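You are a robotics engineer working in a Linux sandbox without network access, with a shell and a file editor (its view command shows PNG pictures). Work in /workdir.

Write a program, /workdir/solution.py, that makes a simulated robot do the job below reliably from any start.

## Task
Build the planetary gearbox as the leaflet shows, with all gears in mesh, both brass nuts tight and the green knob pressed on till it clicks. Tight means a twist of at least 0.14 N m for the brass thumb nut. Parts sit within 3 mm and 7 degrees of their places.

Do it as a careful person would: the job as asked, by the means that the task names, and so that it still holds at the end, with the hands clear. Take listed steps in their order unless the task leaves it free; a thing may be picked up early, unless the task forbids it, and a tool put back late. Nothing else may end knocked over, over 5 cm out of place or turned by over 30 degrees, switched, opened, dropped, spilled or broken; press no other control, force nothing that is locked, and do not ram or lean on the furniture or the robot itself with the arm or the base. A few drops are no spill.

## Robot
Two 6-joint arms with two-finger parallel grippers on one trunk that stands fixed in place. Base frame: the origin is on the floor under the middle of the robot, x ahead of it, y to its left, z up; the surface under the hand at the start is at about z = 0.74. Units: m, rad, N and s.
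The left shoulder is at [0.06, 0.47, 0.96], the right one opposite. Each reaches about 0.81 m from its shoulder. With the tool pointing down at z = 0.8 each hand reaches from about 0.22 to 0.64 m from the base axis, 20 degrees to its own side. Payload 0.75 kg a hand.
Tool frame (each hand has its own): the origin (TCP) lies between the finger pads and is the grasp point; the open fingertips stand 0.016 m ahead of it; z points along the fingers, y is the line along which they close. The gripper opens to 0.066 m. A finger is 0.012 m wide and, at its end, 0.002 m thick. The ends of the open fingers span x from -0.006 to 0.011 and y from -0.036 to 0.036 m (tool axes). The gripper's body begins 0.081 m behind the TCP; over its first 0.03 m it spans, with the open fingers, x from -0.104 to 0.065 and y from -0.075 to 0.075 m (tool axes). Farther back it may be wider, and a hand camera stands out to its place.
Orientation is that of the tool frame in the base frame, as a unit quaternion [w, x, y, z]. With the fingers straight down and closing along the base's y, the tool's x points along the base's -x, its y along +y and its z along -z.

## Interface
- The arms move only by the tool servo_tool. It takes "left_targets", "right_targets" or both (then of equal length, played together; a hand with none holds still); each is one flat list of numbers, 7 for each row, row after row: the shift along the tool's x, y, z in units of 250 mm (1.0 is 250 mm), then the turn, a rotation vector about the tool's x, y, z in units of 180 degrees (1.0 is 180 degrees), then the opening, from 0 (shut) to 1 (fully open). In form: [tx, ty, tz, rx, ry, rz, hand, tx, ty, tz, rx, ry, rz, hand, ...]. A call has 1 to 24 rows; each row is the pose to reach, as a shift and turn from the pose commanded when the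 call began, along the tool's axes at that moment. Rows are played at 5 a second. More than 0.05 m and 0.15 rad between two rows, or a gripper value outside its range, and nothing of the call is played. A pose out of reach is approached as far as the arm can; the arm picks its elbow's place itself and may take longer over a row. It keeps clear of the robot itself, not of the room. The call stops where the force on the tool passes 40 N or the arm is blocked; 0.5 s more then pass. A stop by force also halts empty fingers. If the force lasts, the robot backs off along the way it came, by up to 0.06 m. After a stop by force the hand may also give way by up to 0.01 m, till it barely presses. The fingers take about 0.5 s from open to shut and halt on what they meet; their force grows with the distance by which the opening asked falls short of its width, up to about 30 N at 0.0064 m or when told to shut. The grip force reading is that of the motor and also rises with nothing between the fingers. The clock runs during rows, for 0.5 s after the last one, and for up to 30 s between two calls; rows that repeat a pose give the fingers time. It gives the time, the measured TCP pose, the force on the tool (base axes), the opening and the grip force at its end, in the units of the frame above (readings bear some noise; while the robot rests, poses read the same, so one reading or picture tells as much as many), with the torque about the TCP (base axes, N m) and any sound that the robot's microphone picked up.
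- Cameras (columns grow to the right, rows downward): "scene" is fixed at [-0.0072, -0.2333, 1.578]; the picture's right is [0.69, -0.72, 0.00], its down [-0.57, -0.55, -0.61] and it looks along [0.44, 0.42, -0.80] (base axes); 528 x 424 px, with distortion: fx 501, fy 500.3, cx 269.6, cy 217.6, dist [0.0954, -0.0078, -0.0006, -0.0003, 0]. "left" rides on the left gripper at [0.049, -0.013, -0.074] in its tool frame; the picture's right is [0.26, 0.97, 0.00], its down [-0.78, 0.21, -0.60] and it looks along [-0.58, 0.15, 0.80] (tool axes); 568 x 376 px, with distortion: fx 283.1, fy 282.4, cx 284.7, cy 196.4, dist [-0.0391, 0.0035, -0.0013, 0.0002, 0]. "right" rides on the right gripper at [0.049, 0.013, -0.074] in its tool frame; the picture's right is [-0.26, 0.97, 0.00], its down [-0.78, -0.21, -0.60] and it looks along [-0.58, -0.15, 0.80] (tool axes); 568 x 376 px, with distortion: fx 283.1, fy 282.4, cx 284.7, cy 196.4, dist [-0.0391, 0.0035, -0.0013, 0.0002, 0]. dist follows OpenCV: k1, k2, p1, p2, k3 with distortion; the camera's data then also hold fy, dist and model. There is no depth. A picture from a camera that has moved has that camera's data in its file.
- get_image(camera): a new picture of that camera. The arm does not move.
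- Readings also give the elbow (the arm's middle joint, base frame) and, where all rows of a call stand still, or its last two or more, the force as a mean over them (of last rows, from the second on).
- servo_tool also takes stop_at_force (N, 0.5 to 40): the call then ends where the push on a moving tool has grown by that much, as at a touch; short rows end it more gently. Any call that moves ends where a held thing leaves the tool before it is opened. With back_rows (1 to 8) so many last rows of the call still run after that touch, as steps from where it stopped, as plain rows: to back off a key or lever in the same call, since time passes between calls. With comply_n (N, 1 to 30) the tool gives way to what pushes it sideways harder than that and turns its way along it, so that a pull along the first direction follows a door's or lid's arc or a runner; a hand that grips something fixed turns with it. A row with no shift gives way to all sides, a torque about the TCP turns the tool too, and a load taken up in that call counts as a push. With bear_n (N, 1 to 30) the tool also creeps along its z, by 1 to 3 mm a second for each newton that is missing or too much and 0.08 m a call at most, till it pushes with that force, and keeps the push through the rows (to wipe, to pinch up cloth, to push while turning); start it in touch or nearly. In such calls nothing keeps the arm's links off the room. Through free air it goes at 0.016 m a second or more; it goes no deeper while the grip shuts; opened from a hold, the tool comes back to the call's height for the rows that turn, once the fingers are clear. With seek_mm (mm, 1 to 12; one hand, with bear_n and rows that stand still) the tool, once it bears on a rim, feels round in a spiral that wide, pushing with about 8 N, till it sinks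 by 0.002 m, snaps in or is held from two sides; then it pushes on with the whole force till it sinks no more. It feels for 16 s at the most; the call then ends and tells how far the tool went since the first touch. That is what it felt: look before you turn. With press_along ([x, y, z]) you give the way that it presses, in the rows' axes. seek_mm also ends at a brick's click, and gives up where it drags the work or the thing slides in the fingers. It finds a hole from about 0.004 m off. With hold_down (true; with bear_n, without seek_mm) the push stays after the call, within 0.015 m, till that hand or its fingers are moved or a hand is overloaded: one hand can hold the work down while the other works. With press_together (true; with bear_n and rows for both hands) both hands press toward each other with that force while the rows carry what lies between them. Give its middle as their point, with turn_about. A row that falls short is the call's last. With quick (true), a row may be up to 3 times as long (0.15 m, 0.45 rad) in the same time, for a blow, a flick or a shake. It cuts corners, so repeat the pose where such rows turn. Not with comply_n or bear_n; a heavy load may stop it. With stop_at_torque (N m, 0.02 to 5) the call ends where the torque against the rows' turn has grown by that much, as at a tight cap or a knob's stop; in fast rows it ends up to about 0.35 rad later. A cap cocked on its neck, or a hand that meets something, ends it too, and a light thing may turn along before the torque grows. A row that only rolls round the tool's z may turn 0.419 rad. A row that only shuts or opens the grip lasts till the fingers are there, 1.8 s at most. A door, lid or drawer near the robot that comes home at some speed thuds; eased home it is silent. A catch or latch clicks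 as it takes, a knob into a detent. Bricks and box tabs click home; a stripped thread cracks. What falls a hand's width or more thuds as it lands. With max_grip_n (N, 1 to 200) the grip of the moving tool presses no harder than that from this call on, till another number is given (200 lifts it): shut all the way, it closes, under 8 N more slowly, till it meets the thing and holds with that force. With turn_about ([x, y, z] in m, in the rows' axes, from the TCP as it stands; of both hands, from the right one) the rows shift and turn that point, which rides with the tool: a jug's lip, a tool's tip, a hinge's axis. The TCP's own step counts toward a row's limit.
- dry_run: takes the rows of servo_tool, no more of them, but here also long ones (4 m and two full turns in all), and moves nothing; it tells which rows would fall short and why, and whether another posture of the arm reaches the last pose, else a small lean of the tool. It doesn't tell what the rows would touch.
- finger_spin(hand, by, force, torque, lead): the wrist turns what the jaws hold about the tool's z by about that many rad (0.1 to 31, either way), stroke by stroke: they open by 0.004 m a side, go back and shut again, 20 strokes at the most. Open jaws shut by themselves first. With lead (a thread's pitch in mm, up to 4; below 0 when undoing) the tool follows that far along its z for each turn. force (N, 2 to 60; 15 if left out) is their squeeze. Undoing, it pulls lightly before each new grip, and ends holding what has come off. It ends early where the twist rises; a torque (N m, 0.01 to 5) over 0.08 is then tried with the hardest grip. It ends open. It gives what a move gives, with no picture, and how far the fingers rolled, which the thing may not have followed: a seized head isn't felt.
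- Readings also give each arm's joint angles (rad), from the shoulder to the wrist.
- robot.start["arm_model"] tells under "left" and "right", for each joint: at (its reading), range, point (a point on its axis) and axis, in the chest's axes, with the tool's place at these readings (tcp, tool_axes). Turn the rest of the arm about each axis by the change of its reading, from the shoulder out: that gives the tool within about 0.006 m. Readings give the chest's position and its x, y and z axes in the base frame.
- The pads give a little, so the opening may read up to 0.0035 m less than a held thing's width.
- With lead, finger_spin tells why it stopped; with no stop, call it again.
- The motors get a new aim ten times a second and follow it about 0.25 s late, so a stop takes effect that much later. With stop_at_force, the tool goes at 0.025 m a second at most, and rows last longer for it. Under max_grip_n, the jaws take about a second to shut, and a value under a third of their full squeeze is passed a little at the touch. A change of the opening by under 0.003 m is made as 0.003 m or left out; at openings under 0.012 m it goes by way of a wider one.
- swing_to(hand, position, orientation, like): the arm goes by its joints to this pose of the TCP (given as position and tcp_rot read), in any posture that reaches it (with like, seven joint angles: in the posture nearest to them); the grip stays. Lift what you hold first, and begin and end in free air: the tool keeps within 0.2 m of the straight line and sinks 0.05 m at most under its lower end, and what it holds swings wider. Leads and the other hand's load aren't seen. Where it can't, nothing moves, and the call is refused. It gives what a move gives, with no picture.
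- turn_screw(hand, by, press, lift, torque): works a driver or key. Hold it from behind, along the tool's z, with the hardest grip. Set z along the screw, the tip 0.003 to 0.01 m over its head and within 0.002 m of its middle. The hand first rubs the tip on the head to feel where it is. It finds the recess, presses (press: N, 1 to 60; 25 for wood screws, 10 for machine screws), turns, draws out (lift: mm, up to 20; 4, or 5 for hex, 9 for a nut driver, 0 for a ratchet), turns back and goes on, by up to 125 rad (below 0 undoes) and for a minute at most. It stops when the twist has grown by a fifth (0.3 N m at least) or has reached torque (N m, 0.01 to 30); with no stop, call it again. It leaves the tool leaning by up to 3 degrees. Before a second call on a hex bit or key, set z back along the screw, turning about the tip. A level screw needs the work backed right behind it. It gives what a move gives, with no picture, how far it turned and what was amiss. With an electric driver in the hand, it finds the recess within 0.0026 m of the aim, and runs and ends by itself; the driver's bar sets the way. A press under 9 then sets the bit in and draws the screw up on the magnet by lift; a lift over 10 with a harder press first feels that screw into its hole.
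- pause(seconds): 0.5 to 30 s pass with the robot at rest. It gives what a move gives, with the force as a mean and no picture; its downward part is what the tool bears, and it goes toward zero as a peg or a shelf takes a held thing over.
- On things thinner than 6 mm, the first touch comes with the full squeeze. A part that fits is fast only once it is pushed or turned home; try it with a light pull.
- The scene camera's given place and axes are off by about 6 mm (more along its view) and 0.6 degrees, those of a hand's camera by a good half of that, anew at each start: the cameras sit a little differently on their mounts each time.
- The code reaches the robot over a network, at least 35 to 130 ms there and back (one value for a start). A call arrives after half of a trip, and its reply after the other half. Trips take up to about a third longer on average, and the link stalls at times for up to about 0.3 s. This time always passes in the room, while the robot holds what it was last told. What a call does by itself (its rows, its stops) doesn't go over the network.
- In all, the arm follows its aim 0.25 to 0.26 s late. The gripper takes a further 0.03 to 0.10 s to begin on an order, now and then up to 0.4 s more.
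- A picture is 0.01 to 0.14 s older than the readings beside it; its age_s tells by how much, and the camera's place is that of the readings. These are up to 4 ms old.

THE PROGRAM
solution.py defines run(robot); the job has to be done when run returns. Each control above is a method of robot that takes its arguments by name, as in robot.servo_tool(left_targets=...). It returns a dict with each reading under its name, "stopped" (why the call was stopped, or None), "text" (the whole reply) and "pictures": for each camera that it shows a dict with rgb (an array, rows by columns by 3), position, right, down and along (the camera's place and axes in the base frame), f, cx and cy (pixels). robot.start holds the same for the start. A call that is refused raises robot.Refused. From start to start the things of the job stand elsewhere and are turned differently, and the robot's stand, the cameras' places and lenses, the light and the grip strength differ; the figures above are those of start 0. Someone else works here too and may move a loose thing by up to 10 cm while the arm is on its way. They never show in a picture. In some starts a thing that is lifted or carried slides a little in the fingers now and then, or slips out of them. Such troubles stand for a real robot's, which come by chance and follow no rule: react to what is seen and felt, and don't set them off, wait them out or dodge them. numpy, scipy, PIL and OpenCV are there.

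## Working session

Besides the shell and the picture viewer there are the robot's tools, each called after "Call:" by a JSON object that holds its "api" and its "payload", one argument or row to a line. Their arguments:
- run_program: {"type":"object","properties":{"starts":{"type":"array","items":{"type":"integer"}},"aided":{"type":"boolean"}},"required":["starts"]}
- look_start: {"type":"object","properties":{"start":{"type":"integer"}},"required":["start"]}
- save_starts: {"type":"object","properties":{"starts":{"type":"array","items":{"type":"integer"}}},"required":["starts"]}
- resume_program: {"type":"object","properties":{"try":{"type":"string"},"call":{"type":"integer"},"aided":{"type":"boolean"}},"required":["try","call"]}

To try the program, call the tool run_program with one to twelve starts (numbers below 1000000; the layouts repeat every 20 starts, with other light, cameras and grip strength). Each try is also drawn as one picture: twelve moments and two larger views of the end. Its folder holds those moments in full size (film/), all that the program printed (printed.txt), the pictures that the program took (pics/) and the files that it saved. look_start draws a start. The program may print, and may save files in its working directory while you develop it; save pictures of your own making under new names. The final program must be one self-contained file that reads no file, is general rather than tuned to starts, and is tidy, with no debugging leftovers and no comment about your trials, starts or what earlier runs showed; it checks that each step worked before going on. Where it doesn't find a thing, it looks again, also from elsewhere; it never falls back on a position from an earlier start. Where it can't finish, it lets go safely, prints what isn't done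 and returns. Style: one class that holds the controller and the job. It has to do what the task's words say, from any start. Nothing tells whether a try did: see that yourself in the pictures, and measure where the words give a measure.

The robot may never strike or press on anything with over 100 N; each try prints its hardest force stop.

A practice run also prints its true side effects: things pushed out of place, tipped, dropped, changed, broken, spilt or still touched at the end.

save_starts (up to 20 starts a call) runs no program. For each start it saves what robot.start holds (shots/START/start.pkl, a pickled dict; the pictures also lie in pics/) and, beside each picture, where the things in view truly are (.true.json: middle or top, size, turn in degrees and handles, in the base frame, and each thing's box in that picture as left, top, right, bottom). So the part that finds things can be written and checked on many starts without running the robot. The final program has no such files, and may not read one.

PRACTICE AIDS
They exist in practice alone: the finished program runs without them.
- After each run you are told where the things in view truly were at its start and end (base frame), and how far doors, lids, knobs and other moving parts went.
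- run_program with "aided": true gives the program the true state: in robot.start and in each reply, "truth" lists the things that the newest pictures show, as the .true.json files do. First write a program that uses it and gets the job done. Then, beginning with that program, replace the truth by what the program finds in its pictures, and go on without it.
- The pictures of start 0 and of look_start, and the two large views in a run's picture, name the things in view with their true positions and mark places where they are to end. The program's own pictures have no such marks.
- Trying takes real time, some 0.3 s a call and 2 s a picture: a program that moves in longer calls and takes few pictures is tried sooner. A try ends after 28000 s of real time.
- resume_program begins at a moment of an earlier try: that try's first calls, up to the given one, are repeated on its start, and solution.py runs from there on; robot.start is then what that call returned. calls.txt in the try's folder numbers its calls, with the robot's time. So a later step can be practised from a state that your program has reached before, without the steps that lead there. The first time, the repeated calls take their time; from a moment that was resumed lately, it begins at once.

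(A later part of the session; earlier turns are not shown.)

```bash
cd /workdir; cat src/e_search.py; cat summ.txt | head -80
```

```text
# ---------------------------------------------------------------- searching

NEAR_EDGE = -212
PLAN = np.stack(np.meshgrid(np.arange(NEAR_EDGE, LEAFLET, 1.5), np.arange(-500, 501, 1.5)), -1)
# For each kind: the paint that gives it away, and the rings (height, inner and outer radius) it fills.
CUES = {"cover": ("odd", [(9, 47, 54)]), "ring": ("odd", [(12, 46, 54)]), "carrier": ("teal", [(12, 0, 24)]),
        "sun": ("yellow", [(16, 0, 17)]), "planet": ("orange", [(12, 0, 16)]), "knob": ("green", [(12, 0, 15)]),
        "nut": ("brass", [(10, 0, 10)]), "bearing": ("odd", [(8, 5, 12)]), "axle": ("gleam", [(24, 0, 4.5), (7, 0, 6)])}
# The turn about its own axis after which a kind looks the same; 0 for a round one.
PERIODS = {"bearing": 0, "carrier": 120 * DEG, "axle": 0, "planet": 30 * DEG, "ring": np.pi, "sun": 30 * DEG,
           "cover": np.pi, "nut": 0, "knob": 0}
PLAUSIBLE = 0.33  # the least score at which a close look takes a part to be there
TWO_FACED = ("bearing", "axle", "planet", "ring")


def grown(mask, radius):
    return widened(mask.astype(np.uint8), radius) > 0


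def read_floor(view, board):
    """Notes, at half size, where a picture shows the bare floor's place and how odd it looks there."""
    colours = view.image[::2, ::2] / view.gain
    uv = 2 * np.stack(np.meshgrid(*map(np.arange, colours.shape[1::-1])), -1)
    directions = rays(view, uv.reshape(-1, 2))
    depth, owner, paint, light = (a.reshape(uv.shape[:2]) for a in cast(view, directions, [board]))
    x = view.pose[0, 3] + depth * directions[:, 0].reshape(depth.shape)
    ratio, bare = np.log(colours + 8), np.zeros(depth.shape, bool)
    for name in ("table", "wood"):
        region = ~grown((paint != list(PAINTS).index(name)) | (light < 0.9) | (x < NEAR_EDGE) | (x > LEAFLET), 1)
        if region.sum() > 200:
            ratio[region] -= np.median(ratio[region], 0)
            bare |= region
    view.hues, view.open = hue(colours), ~grown(owner == -2, 2) & (x < LEAFLET + 8)
    view.brackets = grown(paint == list(PAINTS).index("orange"), 2)
    view.bare = bare & view.open & ~grown(np.linalg.norm(view.hues, axis=2) > 0.14, 3)
    ratio[~view.bare] = 0
    ratio -= (cv2.medianBlur(np.clip(128 + 200 * ratio, 0, 255).astype(np.uint8), 41) - 128.0) / 200
    tint = np.linalg.norm(ratio - ratio.mean(2, keepdims=True), axis=2)
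    bright = ratio.mean(2)
    view.odd = {"odd": np.clip((np.abs(bright) + 2 * tint - 0.07) / 0.22, 0, 1),
                "gleam": np.clip((np.maximum(bright, -0.15 * bright) + 2 * tint - 0.07) / 0.22, 0, 1)}


def likeness(view, paint, others):
    """How much each pixel looks like an unknown part of this paint, and which pixels can tell."""
    taken = np.zeros(view.bare.shape, bool)
    for body in others:
        if paint in view.odd or np.linalg.norm(hue(COLOURS[body.shape.paints.max()]) - hue(np.array(PAINTS[paint]))) < 0.1:
            points = carry(inv(view.pose) @ body.pose, body.shape.cloud)
            uv = project(view, points)
            u, v = (uv[inside(view, uv, 1) & (points[:, 2] > 15)] / 2 + 0.5).astype(int).T
            taken[v, u] = True
    free = ~grown(taken, 2)
    if paint in view.odd:
        return view.odd[paint] * free, view.bare
    wanted = hue(np.array(PAINTS[paint], float))
    along = view.hues @ unit(wanted)
    across = np.linalg.norm(view.hues - along[..., None] * unit(wanted), axis=2)
    like = np.clip(along / np.linalg.norm(wanted) / 0.3 - 1.3, 0, 1) * np.clip(4 - 10 * across / np.maximum(along, 0.01), 0, 1)
    return like * free * ~view.brackets, view.open


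def clues(kind, views, others, ground):
    """The likeliest places for a part of this kind: (strength, x, y, number of the cue)."""
    paint, rings = CUES[kind]
    likes = [np.dstack([like * valid, valid]).astype(np.float32)
             for like, valid in (likeness(view, paint, others) for view in views)]
    floor = np.minimum(widened(ground, 0 if kind == "axle" else 6).take(ground_cell(PLAN)), 0)
    found = []
    for number, (height, inner, outer) in enumerate(rings):
        points, total = np.dstack([PLAN, floor + height]), 0
        for view, like in zip(views, likes):
            local = carry(inv(view.pose), points).astype(np.float32)
            uv = project(view, local)
            weight = inside(view, uv) * (local[..., 2] > 15) * np.minimum(250 / np.linalg.norm(local, axis=2), 1.3) ** 4
            total = total + sample(like, uv / 2) * weight[..., None]
        line = 1.5 * np.arange(-int(outer / 1.5) - 7, int(outer / 1.5) + 8)
        r = np.hypot(*np.meshgrid(line, line))
        means = []
        for mask in ((r >= inner) & (r <= outer), (r > outer + 3) & (r < outer + 9)):
            sums = cv2.filter2D(total, -1, mask / mask.sum())
            means.append(sums[..., 0] / (sums[..., 1] + 0.15))
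        cue = (means[0] - (0.2 if paint in PAINTS else 0.7) * means[1]).astype(np.float32)
        peaks = (cue >= widened(cue, int(min(outer, 20) / 1.5) + 3)) & (cue > 0.08)
        found += [(cue[i, j], *PLAN[i, j], number) for i, j in zip(*np.nonzero(peaks))]
    return sorted(found, reverse=True)


def attitudes(kind, cue):
    """The turns in which a part may lie, in two groups, the usual ones first."""
    period = PERIODS[kind]
    spins = np.arange(0, period - 0.01, (7.5 if kind == "ring" else 15) * DEG) if period else [0]

    def tipped(tilts, count, spins):
        return [turn(z=a) @ turn(y=t * DEG) @ turn(z=s - a) for t in tilts for s in spins
                for a in np.arange(count if t % 180 else 1) * 2 * np.pi / count]

    if kind == "axle":
        return ([np.eye(4)], []) if cue == 0 else ([turn(z=a) @ turn(y=-90 * DEG) for a in np.arange(0, 180, 22.5) * DEG], [])
    if kind in ("ring", "cover"):
        return tipped([0], 1, spins), tipped([180] * (kind == "cover"), 1, spins) + tipped([18], 4, spins[::2])
    if kind == "carrier":
        return tipped([0], 1, spins), tipped([25], 6, spins[::2]) + tipped([180], 1, spins)
    odd = {"sun": [30, 65, 90, 117], "nut": [28, 55, 90, 140], "knob": [28, 55, 90, 150]}.get(kind, [28, 55, 90])
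    return tipped([0] if kind in TWO_FACED + ("sun",) else [0, 180], 1, spins), tipped(odd, 8, spins[:1])


def hold_on(shape, where, height):
    """How far a shape at this pose floats above the terrain."""
    return float(clearance(where, shape.cloud, height))


def judge(sets):
    """How well the pictures bear a fit out: the share of its edges that they show, less for few edges."""
    counts = np.array([len(e.uv) for e in sets])
    return float(np.dot([agreement(e) for e in sets], counts) / (counts.sum() + 15))


def shape_at(shapes, kind, where):
    return shapes["streak" if kind == "axle" and abs(where[2, 2]) < 0.4 else kind]


def trial(kind, shapes, where, views, scene, sigma, reaches):
    """Fits a part to the pictures, beginning at a pose; returns its score and pose."""
    body = Record(kind=kind, shape=shape_at(shapes, kind, where), pose=where)
    sets = fit(views, [body], scene + [body], [body], np.diag(sigma) ** 2, reaches, 110)[2]
    return judge(sets), body.pose


def find_ears(kind, shapes, where, views, scene):
    """Turns a ring or a cover by whole teeth or spokes till its ears lie where the pictures show them."""
    def shown(where):
        body, total = Record(shape=shapes[kind], pose=where), 0.0
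        for view in views:
            edges = expected_edges(view, body, scene + [body], 400)
            if len(edges.uv) >= 6:
                edges = find_edges(edges, 3)
                near = (edges.weight * np.exp(-0.3 * edges.found ** 2)).max(1)
                total += (near - 0.15)[np.abs(edges.points[:, 1]) > 55].sum()
        return total

    return max(where @ about(2, np.arange(0, 180, 10 if kind == "ring" else 90) * DEG), key=shown)


def best_pose(kind, shapes, clue, views, scene, height):
    """Tries a part's attitudes at a clue; returns the best fit's score and pose."""
    _, x, y, cue = clue
    shape, over, under, sunk = shapes[kind], widened(height, 2), narrowed(height, 2), narrowed(height, 5)
    spot = np.array([x, y, height.take(ground_cell(np.array([x, y]))) + 8])
    probes = spot + np.c_[disc(min(shape.hi[0], 45)), np.zeros(len(disc(min(shape.hi[0], 45))))]
    shown = [(inside(v, pixels_of(v, probes)) & np.isinf(finger_depth(v, unit(probes - v.pose[:3, 3])))).mean()
             * min(1.0, 230 / np.linalg.norm(spot - v.pose[:3, 3])) ** 1.5 for v in views]
    views = [views[k] for k in np.argsort(shown)[::-1][:4] if shown[k] > 0.15]
    scene = [body for body in scene if body.kind == "board" or np.linalg.norm(body.pose[:2, 3] - spot[:2]) < 140]
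    trials = []

    def attempt(where, views, reaches, turning):
        sigma = [4, 4, 3, turning, turning, 0.25 if PERIODS[kind] else 0]
        if kind == "axle":
            sigma = [4, 4, 0.5, 0.02, 0.02, 0] if cue == 0 else [0.5, 4, 4, 0.3, 0.02, 0]
        score, where = trial(kind, shapes, where, views, scene, sigma, reaches)
        afloat = max(0.0, hold_on(shape, where, over) - 1.5, -hold_on(shape, where, under) - 1.5)
        return score / (1 + (afloat / 5) ** 2) * (1 + 0.04 * where[2, 2]), where

    for group in attitudes(kind, cue):
        for attitude in group:
            where = shift(x, y) @ attitude @ shift(z=-shape.middle[2] * (0.75 if kind == "sun" else 1))
            high, low = (-hold_on(shape, where, floor) for floor in (height, sunk))
            trials += [attempt(lifted(where, z), views[:2], (8, 4), 0.03 if abs(where[2, 2]) > 0.99 else 0.25)
                       for z in [high] + [low] * (high - low > 7)]
        trials.sort(key=lambda found: -found[0])
        best = max((attempt(where, views, (4, 2.5), 0.1) for _, where in trials[:3]), key=lambda found: found[0])
        if kind in ("ring", "cover"):
            best = attempt(find_ears(kind, shapes, best[1], views, scene), views, (4, 2.5), 0.1)
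        if best[0] > 0.6:
            break
    return best


== 0 [0.364, 0.3291, 1.0814] [0.3532, -0.0168, 0.9629] [-0.0001, -0.0001, 0.96] [-0.0072 -0.2333  1.578 ] {'scene': ((424, 528, 3), 501.0), 'right': ((376, 568, 3), 283.1), 'left': ((376, 568, 3), 283.1)}
  black ball bearing       [0.417, 0.338, 0.756] loc -0.168 -0.063 yaw -141.0 tilt 0 [0.752, 0.76] [0.026, 0.026, 0.008]
  black gearbox housing    [0.48, 0.17, 0.779] loc 0.000 0.000 yaw -90.0 tilt 0 [0.752, 0.806] [0.15, 0.112, 0.054]
  brass thumb nut          [0.336, 0.219, 0.746] loc -0.049 -0.144 yaw 175.0 tilt 0 [0.74, 0.753] [0.02, 0.02, 0.013]
  brass thumb nut          [0.352, -0.02, 0.758] loc 0.190 -0.128 yaw -16.0 tilt 0 [0.752, 0.765] [0.02, 0.02, 0.013]
  gearbox kit board        [0.48, 0.17, 0.75] loc 0.000 0.000 yaw -90.0 tilt 0 [0.74, 0.761] [0.64, 0.26, 0.021]
  green drive knob         [0.359, -0.086, 0.759] loc 0.256 -0.121 yaw -1.0 tilt 0 [0.752, 0.766] [0.032, 0.032, 0.014]
  grey ring gear           [0.542, 0.365, 0.759] loc -0.195 0.062 yaw -90.0 tilt 0 [0.752, 0.766] [0.143, 0.108, 0.014]
  orange planet gear       [0.333, 0.175, 0.753] loc -0.005 -0.147 yaw 175.0 tilt 22 [0.739, 0.766] [0.035, 0.035, 0.014]
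  orange planet gear       [0.445, -0.005, 0.759] loc 0.175 -0.035 yaw -90.0 tilt 0 [0.752, 0.766] [0.035, 0.035, 0.014]
  orange planet gear       [0.445, -0.06, 0.759] loc 0.230 -0.035 yaw -90.0 tilt 0 [0.752, 0.766] [0.035, 0.035, 0.014]
  steel planet axle        [0.465, 0.373, 0.764] loc -0.203 -0.015 yaw -114.0 tilt 0 [0.752, 0.776] [0.01, 0.01, 0.024]
  steel planet axle        [0.354, 0.391, 0.764] loc -0.221 -0.126 yaw 77.0 tilt 0 [0.752, 0.776] [0.01, 0.01, 0.024]
  steel planet axle        [0.489, 0.478, 0.764] loc -0.308 0.009 yaw -87.0 tilt 0 [0.752, 0.776] [0.01, 0.01, 0.024]
  teal planet carrier      [0.385, 0.493, 0.753] loc -0.323 -0.095 yaw -149.0 tilt 16 [0.732, 0.773] [0.07, 0.063, 0.017]
  white gearbox cover      [0.565, -0.018, 0.758] loc 0.188 0.085 yaw -117.0 tilt 0 [0.752, 0.765] [0.143, 0.108, 0.013]
  yellow sun gear          [0.441, -0.171, 0.762] loc 0.341 -0.039 yaw -170.0 tilt 30 [0.731, 0.792] [0.035, 0.035, 0.046]
== 1 [0.2813, 0.07, 1.0463] [0.3123, -0.1667, 1.0636] [0.0, -0.0, 0.9599] [0.1998 0.6618 1.8632] {'scene': ((424, 528, 3), 567.8), 'right': ((376, 568, 3), 283.1), 'left': ((376, 568, 3), 283.1)}
  black ball bearing       [0.539, 0.304, 0.744] loc -0.334 -0.041 yaw -107.0 tilt 0 [0.74, 0.748] [0.026, 0.026, 0.008]
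  black gearbox housing    [0.58, -0.03, 0.779] loc 0.000 0.000 yaw -90.0 tilt 0 [0.752, 0.806] [0.15, 0.112, 0.054]
  brass thumb nut          [0.411, -0.056, 0.746] loc 0.026 -0.169 yaw 10.0 tilt 180 [0.74, 0.753] [0.02, 0.02, 0.013]
  brass thumb nut          [0.436, -0.247, 0.749] loc 0.217 -0.144 yaw -2.0 tilt 51 [0.737, 0.761] [0.02, 0.02, 0.013]
  gearbox kit board        [0.58, -0.03, 0.75] loc 0.000 0.000 yaw -90.0 tilt 0 [0.74, 0.761] [0.64, 0.26, 0.021]
  green drive knob         [0.434, -0.338, 0.753] loc 0.308 -0.146 yaw 147.0 tilt 24 [0.738, 0.768] [0.032, 0.032, 0.014]
  grey ring gear           [0.634, 0.188, 0.759] loc -0.218 0.054 yaw 83.0 tilt 0 [0.752, 0.766] [0.143, 0.108, 0.014]
  orange planet gear       [0.459, -0.164, 0.759] loc 0.134 -0.121 yaw -11.0 tilt 0 [0.752, 0.766] [0.035, 0.035, 0.014]
  orange planet gear       [0.531, -0.195, 0.759] loc 0.165 -0.049 yaw -70.0 tilt 0 [0.752, 0.766] [0.035, 0.035, 0.014]
  orange planet gear       [0.542, -0.273, 0.759] loc 0.243 -0.038 yaw 85.0 tilt 0 [0.752, 0.766] [0.035, 0.035, 0.014]
  steel planet axle        [0.53, 0.09, 0.764] loc -0.120 -0.050 yaw -21.0 tilt 0 [0.752, 0.776] [0.01, 0.01, 0.024]
  steel planet axle        [0.426, -0.009, 0.745] loc -0.021 -0.154 yaw -88.0 tilt 90 [0.739, 0.751] [0.01, 0.01, 0.024]
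  steel planet axle        [0.432, 0.041, 0.745] loc -0.071 -0.148 yaw 91.0 tilt 90 [0.739, 0.751] [0.01, 0.01, 0.024]
  teal planet carrier      [0.453, 0.267, 0.76] loc -0.297 -0.127 yaw 88.0 tilt 0 [0.752, 0.769] [0.07, 0.063, 0.017]
  white gearbox cover      [0.642, -0.225, 0.758] loc 0.195 0.062 yaw -90.0 tilt 0 [0.752, 0.765] [0.143, 0.108, 0.013]
  yellow sun gear          [0.507, -0.383, 0.763] loc 0.353 -0.073 yaw -83.0 tilt 0 [0.74, 0.786] [0.035, 0.035, 0.046]
== 2 [0.3962, 0.2357, 0.9993] [0.3405, -0.0961, 1.0125] [0.0001, 0.0, 0.9599] [-0.033  -0.3625  1.5985] {'scene': ((424, 528, 3), 512.1), 'right': ((376, 568, 3), 283.1), 'left': ((376, 568, 3), 283.1)}
  black ball bearing       [0.39, 0.182, 0.756] loc -0.112 -0.040 yaw 21.0 tilt 0 [0.752, 0.76] 
  black gearbox housing    [0.43, 0.07, 0.779] loc 0.000 0.000 yaw -90.0 tilt 0 [0.752, 0.806] 
  brass thumb nut          [0.461, -0.043, 0.758] loc 0.113 0.031 yaw -172.0 tilt 0 [0.752, 0.765] 
  brass thumb nut          [0.281, -0.153, 0.746] loc 0.223 -0.149 yaw -102.0 tilt 0 [0.74, 0.753] 
  gearbox kit board        [0.43, 0.07, 0.75] loc 0.000 0.000 yaw -90.0 tilt 0 [0.74, 0.761] [0.64, 0.26, 0.021]
  green drive knob         [0.348, -0.211, 0.759] loc 0.281 -0.082 yaw 179.0 tilt 0 [0.752, 0.766] 
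  grey ring gear           [0.484, 0.319, 0.759] loc -0.249 0.054 yaw -25.0 tilt 0 [0.752, 0.766] 
  orange planet gear       [0.294, 0.056, 0.756] loc 0.014 -0.136 yaw 142.0 tilt 43 [0.735, 0.778] 
  orange planet gear       [0.395, -0.105, 0.759] loc 0.175 -0.035 yaw -90.0 tilt 0 [0.752, 0.766] 
  orange planet gear       [0.395, -0.16, 0.759] loc 0.230 -0.035 yaw -90.0 tilt 0 [0.752, 0.766] 
  steel planet axle        [0.278, 0.216, 0.745] loc -0.146 -0.152 yaw -79.0 tilt 90 [0.738, 0.752] 
  steel planet axle        [0.395, 0.217, 0.764] loc -0.147 -0.035 yaw 73.0 tilt 0 [0.752, 0.776] 
  steel planet axle        [0.441, 0.218, 0.764] loc -0.148 0.011 yaw -116.0 tilt 0 [0.752, 0.776] 
  teal planet carrier      [0.286, 0.288, 0.75] loc -0.218 -0.144 yaw 98.0 tilt 15 [0.732, 0.767] 
  white gearbox cover      [0.513, -0.151, 0.758] loc 0.221 0.083 yaw -16.0 tilt 0 [0.752, 0.765] 
  yellow sun gear          [0.382, -0.32, 0.753] loc 0.390 -0.048 yaw 171.0 tilt 117 [0.724, 0.783] 
== 3 [0.321, 0.1503, 1.0361] [0.3395, -0.1011, 0.9904] [0.0001, 0.0, 0.9599] [ 0.3085 -0.6975  1.3958] {'scene': ((424, 528, 3), 506.3), 'right': ((376, 568, 3), 283.1), 'left': ((376, 568, 3), 283.1)}
  black ball bearing       [0.295, 0.188, 0.752] loc -0.118 -0.135 yaw -175.0 tilt 51 [0.739, 0.765] 
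  black gearbox housing    [0.43, 0.07, 0.779] loc 0.000 0.000 yaw -90.0 tilt 0 [0.752, 0.806] 
  brass thumb nut          [0.374, -0.042, 0.758] loc 0.112 -0.056 yaw 99.0 tilt 0 [0.752, 0.765] 
  brass thumb nut          [0.342, -0.149, 0.758] loc 0.219 -0.088 yaw -13.0 tilt 0 [0.752, 0.765] 
  gearbox kit board        [0.43, 0.07, 0.75] loc 0.000 0.000 yaw -90.0 tilt 0 [0.74, 0.761] [0.64, 0.26, 0.021]
  green drive knob         [0.282, -0.203, 0.747] loc 0.273 -0.148 yaw 146.0 tilt 0 [0.74, 0.754] 
  grey ring gear           [0.511, 0.342, 0.759] loc -0.272 0.081 yaw 85.0 tilt 0 [0.752, 0.766] 
  orange planet gear       [0.285, 0.026, 0.753] loc 0.044 -0.145 yaw -158.0 tilt 24 [0.738, 0.769] 
  orange planet gear       [0.395, -0.105, 0.759] loc 0.175 -0.035 yaw -90.0 tilt 0 [0.752, 0.766] 
  orange planet gear       [0.28, -0.123, 0.747] loc 0.193 -0.150 yaw -153.0 tilt 0 [0.74, 0.754] 
  steel planet axle        [0.369, 0.176, 0.764] loc -0.106 -0.061 yaw 114.0 tilt 0 [0.752, 0.776] 
  steel planet axle        [0.387, 0.248, 0.764] loc -0.178 -0.043 yaw 117.0 tilt 0 [0.752, 0.776] 
  steel planet axle        [0.374, 0.408, 0.752] loc -0.338 -0.056 yaw -31.0 tilt 0 [0.74, 0.764] 
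  teal planet carrier      [0.341, 0.35, 0.76] loc -0.280 -0.089 yaw 6.0 tilt 9 [0.745, 0.775] 
  white gearbox cover      [0.492, -0.125, 0.758] loc 0.195 0.062 yaw -90.0 tilt 0 [0.752, 0.765] 
  yellow sun gear          [0.373, -0.276, 0.763] loc 0.346 -0.057 yaw -112.0 tilt 0 [0.74, 0.786] 
== 4 [0.3491, 0.0557, 0.964] [0.3378, -0.2467, 1.066] [0.0, -0.0001, 0.9601] [ 0.1552 -0.7083  1.3689] {'scene': ((424, 528, 3), 565.3), 'right': ((376, 568, 3), 283.1), 'left': ((376, 568, 3), 283.1)}
  black ball bearing       [0.465, 0.132, 0.756] loc -0.162 -0.065 yaw 77.0 tilt 0 [0.752, 0.76] 
  black gearbox housing    [0.53, -0.03, 0.779] loc 0.000 0.000 yaw -90.0 tilt 0 [0.752, 0.806] 
  brass thumb nut          [0.435, -0.131, 0.758] loc 0.101 -0.095 yaw 47.0 tilt 0 [0.752, 0.765] 
  brass thumb nut          [0.386, -0.269, 0.746] loc 0.239 -0.144 yaw -178.0 tilt 0 [0.74, 0.753] 
  gearbox kit board        [0.53, -0.03, 0.75] loc 0.000 0.000 yaw -90.0 tilt 0 [0.74, 0.761] [0.64, 0.26, 0.021]
  green drive knob         [0.394, -0.209, 0.756] loc 0.179 -0.136 yaw -2.0 tilt 43 [0.74, 0.773] 
  grey ring gear           [0.618, 0.174, 0.759] loc -0.204 0.088 yaw 155.0 tilt 0 [0.752, 0.766] 
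  orange planet gear       [0.495, -0.15, 0.759] loc 0.120 -0.035 yaw -90.0 tilt 0 [0.752, 0.766] 
  orange planet gear       [0.44, -0.297, 0.759] loc 0.267 -0.090 yaw -68.0 tilt 0 [0.752, 0.766] 
  orange planet gear       [0.495, -0.26, 0.759] loc 0.230 -0.035 yaw -90.0 tilt 0 [0.752, 0.766] 
  steel planet axle        [0.39, 0.014, 0.752] loc -0.044 -0.140 yaw 32.0 tilt 0 [0.74, 0.764] 
```

```bash
cd /workdir; cat src/d_see.py; ls runs; ls runs/028*; cat runs/028*/said.txt | cut -c1-170 | tail -22; cat runs/027*/said.txt | grep -v reach | cut -c1-220 | tail -24
```

```text
# ---------------------------------------------------------------- seeing

def make_view(picture):
    image = picture["rgb"].astype(np.float32)
    rotation = np.array([picture["right"], picture["down"], picture["along"]], float).T
    return Record(image=cv2.GaussianBlur(image, (0, 0), 0.6), gain=np.ones(3), fingers=[], bare=None,
                  size=np.array(image.shape[1::-1]), dist=np.array(picture["dist"], float),
                  focal=np.array([picture["f"], picture["fy"]]),
                  centre=np.array([picture["cx"], picture["cy"]]),
                  pose=pose(Rotation.from_matrix(rotation).as_matrix(),
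                            1000 * np.array(picture["position"])))


def distort(view, flat):
    k1, k2, p1, p2 = view.dist[:4]
    x, y = flat[..., 0], flat[..., 1]
    r2 = np.minimum(x * x + y * y, 3.0)
    scale = 1 + k1 * r2 + k2 * r2 * r2
    return np.stack([x * scale + 2 * p1 * x * y + p2 * (r2 + 2 * x * x),
                     y * scale + p1 * (r2 + 2 * y * y) + 2 * p2 * x * y], -1)


def project(view, points):
    """Pixels of points in the camera's frame."""
    return distort(view, points[..., :2] / np.maximum(points[..., 2:], 1.0)) * view.focal + view.centre


def pixels_of(view, points):
    """Pixels of points in the work frame."""
    return project(view, carry(inv(view.pose), points))


def rays(view, pixels):
    """Directions in the work frame through these pixels."""
    seen = (np.asarray(pixels, float) - view.centre) / view.focal
    flat = seen.copy()
    for _ in range(4):
        flat += seen - distort(view, flat)
    return unit(np.concatenate([flat, np.ones_like(flat[..., :1])], -1)) @ view.pose[:3, :3].T


def inside(view, pixels, margin=3):
    return ((pixels > margin) & (pixels < view.size - 1 - margin)).all(-1)


def sample(image, pixels):
    pixels = pixels.astype(np.float32)
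    return cv2.remap(image, pixels[..., 0], pixels[..., 1], cv2.INTER_LINEAR,
                     borderMode=cv2.BORDER_REPLICATE)


def finger_depth(view, directions):
    """How far these rays go before they meet a finger."""
    local = directions @ view.pose[:3, :3]
    depth = np.full(len(local), np.inf)
    for planes in view.fingers:
        rate = local @ planes[:, :3].T + 1e-12
        reach = -planes[:, 3] / rate
        enter = np.where(rate < 0, reach, 0).max(1)
        depth = np.where(enter < np.where(rate > 0, reach, depth[:, None]).min(1),
                         np.minimum(enter, depth), depth)
    return depth


def cast(view, directions, scene):
    """What these rays meet: its distance, its place in the scene list, its paint and its light."""
    eye = view.pose[:3, 3]
    depth = np.where(directions[:, 2] < -0.01, (TABLE - eye[2]) / np.minimum(directions[:, 2], -0.01), 5e3)
    owner = np.full(len(depth), -1)
    paint, light = np.zeros(len(depth), int), np.ones(len(depth))
    for index, body in enumerate(scene):
        shape = body.shape
        o, d = carry(inv(body.pose), eye), directions @ body.pose[:3, :3] + 1e-9
        a, b = (shape.lo - 0.1 - o) / d, (shape.hi + 0.1 - o) / d
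        near, far = np.maximum(np.minimum(a, b).max(1), 0), np.minimum(np.maximum(a, b).min(1), depth)
        k = np.flatnonzero(far > near)
        if not len(k):
            continue
        count = min(int((far - near)[k].max() / 0.6) + 3, 110)
        t = (near[k, None] + (far - near)[k, None] * np.linspace(0, 1, count)).astype(np.float32)
        o, d = o.astype(np.float32), d[k].astype(np.float32)
        cell = shape.cell_of(o[0] + d[:, :1] * t, o[1] + d[:, 1:2] * t)
        z = o[2] + d[:, 2:] * t
        low, top = shape.low.take(cell), shape.top.take(cell)
        full = (z >= low) & (z <= top)
        row = np.flatnonzero(full.any(1))
        first = full[row].argmax(1)
        before = z[row, np.maximum(first - 1, 0)]
        rise = body.pose[2, 2]
        wall = 0.9 * np.sqrt(max(0.0, 1 - rise * rise))
        facing = np.where(before > top[row, first], rise, np.where(before < low[row, first], -rise, wall))
        k = k[row]
        depth[k], owner[k] = t[row, first], index
        paint[k], light[k] = shape.paints.take(cell[row, first]), 0.58 + 0.42 * facing
    finger = finger_depth(view, directions)
    hidden = finger < depth
    depth[hidden], owner[hidden], paint[hidden] = finger[hidden], -2, 1
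    return depth, owner, paint, light


def hue(colours):
    return colours / (colours.sum(-1, keepdims=True) + 45) - colours.mean(-1, keepdims=True) / (
        colours.sum(-1, keepdims=True) + 45)


def expected_edges(view, body, scene, most=500):
    """The edges of a body that the view should show, with the colours on their two sides."""
    local = inv(view.pose) @ body.pose
    rows = outline_points(body.shape, inv(local)[:3, 3])
    points = carry(local, rows[:, :3])
    uv = project(view, points)
    keep = (points[:, 2] > 15) & inside(view, uv, 4)
    rows, points, uv = rows[keep], points[keep], uv[keep]
    along = unit(project(view, points + 0.1 * rows[:, 3:6] @ local[:3, :3].T) - uv)
    normal = along[:, ::-1] * [1, -1]
    grid = 2.5
    while True:
        key = (uv // grid) @ [1, 1000] + 1e6 * rows[:, 7]
        k = np.unique(key, return_index=True)[1]
        if len(k) <= 1.8 * most:
            break
        grid *= 1.4
    rows, points, uv, normal = rows[k], points[k], uv[k], normal[k]
    distance = np.linalg.norm(points, axis=1)
    aside = normal * np.maximum(1.2, 0.7 + 0.9 * rows[:, 6] * view.focal[0] / distance)[:, None]
    directions = rays(view, np.r_[uv - aside, uv + aside])
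    depth, owner, paint, light = (a.reshape(2, -1) for a in cast(view, directions, scene))
    slack = 1.2 + rows[:, 6] + 5 * distance / view.focal[0]
    own = owner == next(i for i, other in enumerate(scene) if other is body)
    seen = ((depth > distance - 1.5 * slack).all(0) & (owner != -2).all(0)
            & (own & (depth < distance + 2 * slack)).any(0))
    colours = COLOURS[paint] * light[..., None] * view.gain
    mirror = MIRRORS[paint].any(0)
    seen &= mirror & (paint[0] != paint[1]) | (np.abs(colours[1] - colours[0]).max(1) > 6)
    return Record(view=view, body=body, points=rows[seen, :3], uv=uv[seen], normal=normal[seen],
                  colours=colours[:, seen], mirror=mirror[seen], own=own[:, seen],
                  sheen=(MIRRORS[paint] * np.where(light < 0.8, 0.12, 0.04))[:, seen])


def edge_filter(edges):
    """For each edge, the colour weights that give 1 for the expected step across it."""
    change = edges.colours[1] - edges.colours[0]
    mean = unit(edges.colours.sum(0))
    weights = change - 0.85 * mean * (change * mean).sum(1, keepdims=True)
    return weights / ((weights * change).sum(1, keepdims=True) + 12)


def find_edges(edges, reach):
    """Looks across each expected edge and notes the likeliest steps of colour."""
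    steps = np.arange(-reach - 2, reach + 2.01, 0.5)
    line = sample(edges.view.image, edges.uv[:, None] + edges.normal[:, None] * steps[:, None])
    change = line[:, 4:] - line[:, :-4]
    answer = np.einsum("nsc,nc->ns", change, edge_filter(edges))
    plain = edges.mirror & (np.abs(hue(edges.colours / edges.view.gain)).max((0, 2)) < 0.06)
    answer[plain] = np.linalg.norm(change[plain], axis=2) / 60
    left, mid, right = answer[:, 1:-3], answer[:, 2:-2], answer[:, 3:-1]
    strong = np.linalg.norm(change[:, 2:-2], axis=2)
    weight = np.where((mid >= left) & (mid > right) & (mid > 0),
                      mid * mid / (mid * mid + 0.04) * strong ** 2 / (strong ** 2 + 25), 0)
    for side, colours in enumerate((line[:, :-8], line[:, 8:])):
        wanted = hue(edges.colours[side] / edges.view.gain)[:, None]
        allowed = 0.035 + 0.5 * np.linalg.norm(wanted, axis=2) + edges.sheen[side, :, None]
        off = np.linalg.norm(hue(colours / edges.view.gain) - wanted, axis=2) / allowed
        floor = np.where(edges.own[side], 0.02, 0.3)[:, None]
        weight *= floor + (1 - floor) / (1 + off ** 4)
    best = np.argsort(-weight, 1)[:, :4]
    place = steps[4:-4] + 0.25 * (right - left) / np.maximum(2 * mid - left - right, 1e-6)
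    edges.weight = np.take_along_axis(weight, best, 1)
    edges.found = np.clip(np.take_along_axis(place, best, 1), -reach - 1, reach + 1)
    return edges


def pixel_slopes(view, points, normal):
    """How far the pixels of points in the camera's frame go along the normals, for small steps."""
    slope = normal * view.focal / points[:, 2:]
    slope = np.c_[slope, -(slope * points[:, :2]).sum(1) / points[:, 2]]
    return np.c_[slope, np.cross(points, slope)]


def edge_misfit(edges, sigma):
    """How far each edge lies from what was found, the trust in that, and how poses change it."""
    view = edges.view
    local = inv(view.pose) @ edges.body.pose
    points = carry(local, edges.points)
    off = edges.found - ((project(view, points) - edges.uv) * edges.normal).sum(1, keepdims=True)
    share = edges.weight * np.exp(-0.5 * (off / sigma) ** 2)
    total = share.sum(1)
    trust = total / (total + 0.15) * edges.weight.max(1)
    slopes = pixel_slopes(view, points, edges.normal)
    own = slopes[:, :3] @ local[:3, :3]
    return (share * off).sum(1) / (total + 1e-9), trust, -slopes, np.c_[own, np.cross(edges.points, own)]


def agreement(edges):
    """The share of the expected edges that the picture shows within a pixel."""
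    if not len(edges.uv):
        return 0.0
    points = carry(inv(edges.view.pose) @ edges.body.pose, edges.points)
    off = edges.found - ((project(edges.view, points) - edges.uv) * edges.normal).sum(1, keepdims=True)
    return float((edges.weight * np.exp(-0.5 * off ** 2)).max(1).sum() / (len(off) + 3))


def fit(views, bodies, scene, free, spread, reaches=(7, 3), most=500):
    """Moves the free cameras and bodies, within their spread, onto the edges in the pictures.

    Returns the pull on them (their steps are spread @ pull), its information, and the edges.
    """
    start = [thing.pose for thing in free]
    slot = {id(thing): 6 * i for i, thing in enumerate(free)}
    size = 6 * len(free)
    moved, pull, info, sets = np.zeros(size), np.zeros(size), np.zeros((size, size)), []
    for reach in reaches:
        sets = [expected_edges(view, body, scene, most) for view in views for body in bodies]
        sets = [find_edges(edges, reach) for edges in sets if len(edges.uv) >= 6]
        for sigma in np.geomspace(0.6 * reach, max(0.7, 0.2 * reach), 5):
            info, pull = np.zeros((size, size)), np.zeros(size)
            for edges in sets:
                off, trust, by_camera, by_body = edge_misfit(edges, sigma)
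                slopes = np.zeros((len(off), size))
                for thing, columns in ((edges.view, by_camera), (edges.body, by_body)):
                    if id(thing) in slot:
                        slopes[:, slot[id(thing)]:slot[id(thing)] + 6] = columns
                trust = trust / (0.5 * sigma) ** 2 / (1 + trust.sum() / 40)
                info += slopes.T @ (slopes * trust[:, None])
                pull += slopes.T @ (trust * off)
            pull = np.linalg.solve(np.eye(size) + info @ spread, pull + info @ moved)
            moved = spread @ pull
            for i, thing in enumerate(free):
                thing.pose = start[i] @ step(moved[6 * i:6 * i + 6])
    return pull, info, sets


def sighting_doubt(view, body):
    """The spread of the errors in a body's pose that one picture cannot be rid of, most of all in range."""
    way = body.shape.middle - carry(inv(body.pose), view.pose[:3, 3])
    radius = np.linalg.norm(body.shape.hi - body.shape.lo) / 3
    pixel = np.linalg.norm(way) / view.focal[0]
    errors = np.c_[adjoint(shift(*-body.shape.middle)) * pixel * np.repeat([0.3, 1 / radius], 3),
                   np.r_[way * pixel / radius, 0, 0, 0]]
    return errors @ errors.T


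def edge_answers(sets, softness, moved):
    """How well a picture's slopes follow the expected edges, for each way of moving these.

    moved(points, pixels) gives the moved edges' pixels, one row for each edge.
    """
    view = sets[0].view
    points = np.vstack([carry(e.body.pose, e.points) for e in sets])
    uv, normal = (np.vstack([getattr(e, name) for e in sets]) for name in ("uv", "normal"))
    weights = np.vstack([edge_filter(e) for e in sets])
    soft = cv2.GaussianBlur(view.image, (0, 0), softness)
    slopes = [cv2.Sobel(soft, -1, *d) / 2.5 for d in ((1, 0), (0, 1))]
    chosen, total = np.linspace(0, len(uv) - 1, min(len(uv), 260)).astype(int), 0
    for k in np.array_split(chosen, 8):
        where = moved(points[k], uv[k])
        answer = sum(np.einsum("nsc,nc->ns", sample(slopes[a], where), weights[k] * normal[k, a, None])
                     for a in (0, 1))
        total = total + (np.clip(answer, -0.2, 0.5) * inside(view, where)).sum(0)
    return total / len(chosen)


def best_slide(sets, reach, stride):
    """The slide of the picture, in pixels, that lays the most expected edges on real ones."""
    line = np.arange(-reach, reach + 0.01, stride)
    slides = np.stack(np.meshgrid(line, line), -1).reshape(-1, 2)
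    return slides[edge_answers(sets, 0.7 * stride, lambda _, uv: uv[:, None] + slides).argmax()]


def sweep(sets, offsets, softness):
    """How well the bodies' edges lie on real ones when the bodies are shifted by these offsets."""
    return edge_answers(sets, softness, lambda points, _: pixels_of(sets[0].view, points[:, None] + offsets))


002_start4
003_start16
005_start1
005_start13
005_start16
005_start2
005_start9
006_start13
006_start2
006_start9
007_start0
007_start1
008_start9
009_start9
010_start100
010_start101
010_start102
010_start103
010_start104
010_start105
010_start106
010_start107
010_start108
010_start109
011_start100
011_start105
012_start105
013_start105
014_start105
015_start105
016_start105
017_start100
017_start102
017_start105
018_start102
018_start105
019_start100
019_start105
020_start100
020_start105
021_start100
022_start100
023_start100
023_start105
024_start100
024_start105
025_start100
025_start105
026_start100
027_start100
028_start100
calls.txt
film
film.png
pics
printed.txt
said.txt
solution.py
tape.pkl
[1]    reach [-0.38 -0.08] 9.54 0.52
[2]    reach [1.31 0.09] 5.40 0.01
[3]    reach [ 1.28 -0.65] -1.19 -2.46
[4]    reach [ 0.43 -0.72] -0.98 -2.60
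[7] 0 None 19.10 32.70 tw 0.11 lag 0.27 [-0.8  0.1  1.1] true [ -1. -62.  53.] yaw -21.0 est [ 1.  -1.1  1.2] []
[9] 1 None 19.10 32.90 tw 0.12 lag 0.52 [-0.8  0.1  1.2] true [ -1. -62.  53.] yaw -25.0 est [ 1.  -1.1  1.2] []
[11] 2 None 19.10 32.80 tw 0.12 lag 0.34 [-0.7 -0.1  0.9] true [ -1. -62.  53.] yaw -29.0 est [ 1.  -1.1  1.2] []
[13] 3 None 19.10 32.70 tw 0.16 lag 0.48 [-0.8 -0.1  0.9] true [ -1. -62.  53.] yaw -33.0 est [ 1.  -1.1  1.2] []
[15] 4 None 19.10 33.20 tw 0.19 lag 0.54 [-0.9 -0.2  0.9] true [ -1. -62.  53.] yaw -36.0 est [ 1.  -1.1  1.2] []
[17] 5 None 19.40 33.00 tw 0.18 lag 0.69 [-1.2 -0.2  1.3] true [ -1. -62.  53.] yaw -37.0 est [ 1.  -1.1  1.2] []
[19] 6 None 19.10 32.90 tw 0.14 lag 0.70 [-1.3 -0.3  1.3] true [ -1. -62.  53.] yaw -38.0 est [ 1.  -1.1  1.2] []
[21] 7 None 19.10 33.10 tw 0.14 lag 0.72 [-1.5 -0.4  1.3] true [ -1. -62.  53.] yaw -41.0 est [ 1.  -1.1  1.2] []
[23] 8 None 19.10 32.80 tw 0.19 lag 1.08 [-1.5 -0.5  1.2] true [ -1. -62.  53.] yaw -43.0 est [ 1.  -1.1  1.2] []
[25] 9 None 19.10 32.70 tw 0.22 lag 0.94 [-1.7 -0.6  1.2] true [ -1. -62.  53.] yaw -44.0 est [ 1.  -1.1  1.2] []
[27] 10 None 19.10 33.30 tw 0.26 lag 1.46 [-1.5 -0.7  1.3] true [ -1. -62.  53.] yaw -46.0 est [ 1.  -1.1  1.2] []
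[29] 11 None 19.10 33.30 tw 0.21 lag 1.21 [-1.4 -0.7  1.5] true [ -1. -62.  53.] yaw -47.0 est [ 1.  -1.1  1.2] []
[31] 12 None 19.40 33.40 tw 0.23 lag 1.25 [-1.7 -1.1  1.7] true [ -1. -62.  53.] yaw -47.0 est [ 1.  -1.1  1.2] []
[33] 13 None 19.40 33.10 tw 0.30 lag 1.19 [-2.  -1.6  1.6] true [ -1. -62.  53.] yaw -48.0 est [ 1.  -1.1  1.2] []
[35] 14 None 19.60 32.70 tw 0.29 lag 0.93 [-2.2 -2.2  1.4] true [ -1. -62.  53.] yaw -48.0 est [ 1.  -1.1  1.2] []
[37] 15 None 19.40 33.50 tw 0.24 lag 1.05 [-2.3 -2.6  1.3] true [ -1. -62.  54.] yaw -48.0 est [ 1.  -1.1  1.2] []
[6]   sees nut 0.55 117 err [ 0.8 -0.3  0.6] true [ -1. -61.  59.] tilt 4/0
[11]   sees nut 0.37 136 err [ 0.8 -0.2  0.6] true [ -1. -61.  59.] tilt 4/0
[11] SNAP ready
[21]   sees nut 0.43 122 err [-0.1  0.6 -0.4] true [  0. -62.  59.] tilt 4/0
[21] spun None 19.40 19.40 tw 0.01 0.04 F -8.60 [ 0.9 -0.1 -1. ] [ 0.4 -0.1 -0.6] true [  0. -62.  59.] yaw 67.0 tilt 0 est [ 0.3 -0.8  5.1]
[31]   sees nut 0.39 122 err [ 0.   0.4 -0.2] true [  0. -62.  58.] tilt 4/0
[31] spun None 19.40 19.40 tw -0.03 0.03 F -4.71 [ 0.1 -0.2  0. ] [-0.3 -0.2  0.7] true [  0. -62.  58.] yaw 158.0 tilt 0 est [ 0.3 -0.6  4.2]
[41]   sees nut 0.41 131 err [0.1 1.2 0.2] true [  0. -63.  57.] tilt 4/0
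[41] spun None 19.40 19.40 tw -0.03 0.07 F -9.48 [ 0.1  0.1 -1.6] [-0.5 -0.7 -1. ] true [  0. -63.  57.] yaw -111.0 tilt 0 est [ 0.3 -0.6  3.6]
[51]   sees nut 0.42 130 err [1.1 0.  1. ] true [ -1. -62.  56.] tilt 3/0
[51] spun None 19.40 19.40 tw 0.00 0.06 F -6.56 [-0.1  0.1  1.5] [-0.9 -0.8  2.5] true [ -1. -62.  56.] yaw -21.0 tilt 0 est [ 0.5 -0.8  3.4]
[61]   sees nut 0.43 126 err [ 0.2 -0.1 -0. ] true [  0. -62.  56.] tilt 4/0
[61] spun None 19.40 19.40 tw 0.00 0.04 F -8.59 [-0.1  0.2 -1.1] [-0.4 -0.5 -0.8] true [  0. -62.  56.] yaw 70.0 tilt 0 est [ 0.5 -0.7  2.4]
[71]   sees nut 0.40 130 err [ 0.3 -0.2  0.3] true [  0. -62.  55.] tilt 4/0
[71] spun None 19.40 19.40 tw -0.05 0.07 F -8.77 [-0.5  0.5 -1.6] [-0.7 -0.5 -1.2] true [  0. -62.  55.] yaw 161.0 tilt 0 est [ 0.7 -0.7  1.8]
[81]   sees nut 0.44 132 err [1.4 0.7 0.9] true [ -1. -63.  54.] tilt 4/0
[81] spun None 19.40 19.40 tw 0.02 -0.01 F -7.97 [0.8 0.2 0.1] [-0.  -0.6  0.6] true [ -1. -63.  54.] yaw -109.0 tilt 0 est [ 0.8 -0.8  1.4]
[91]   sees nut 0.46 126 err [ 1.4 -0.4  1.8] true [ -1. -62.  53.] tilt 4/0
[91] spun None 19.40 19.10 tw -0.01 0.01 F -7.36 [-0.2  0.1  2.7] [-0.9 -0.9  3. ] true [ -1. -62.  53.] yaw -18.0 tilt 0 est [ 1.  -1.1  1.2]
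[94] STOP left stopped in row 6 (left hand): the held thing left the tool; the commanded pose is now the measured one []
[100]   sees nut 0.53 119 err [ 0.4 -0.3  1.8] true [  0. -62.  53.] tilt 4/0
[100] spun stopped in row 6 (left hand): the held thing left the tool; the commanded pose is now the measured one 19.10 0.00 tw -0.01 -0.03 F -0.90 [ 1.8  0.6 -1.3] [ 3.1  6.8 -6.6] true [  0. -62.  53.] yaw -48.0 tilt 0
[110]   sees nut 0.46 123 err [ 0.4 -0.3  1.5] true [  0. -62.  53.] tilt 4/0
[110] spun None 0.00 0.00 tw 0.03 0.00 F -4.36 [ 2.8  0.7 -6.4] [-1.6  1.3 -5.9] true [  0. -62.  53.] yaw -48.0 tilt 0 est [ 0.6 -1.1  1. ]
```

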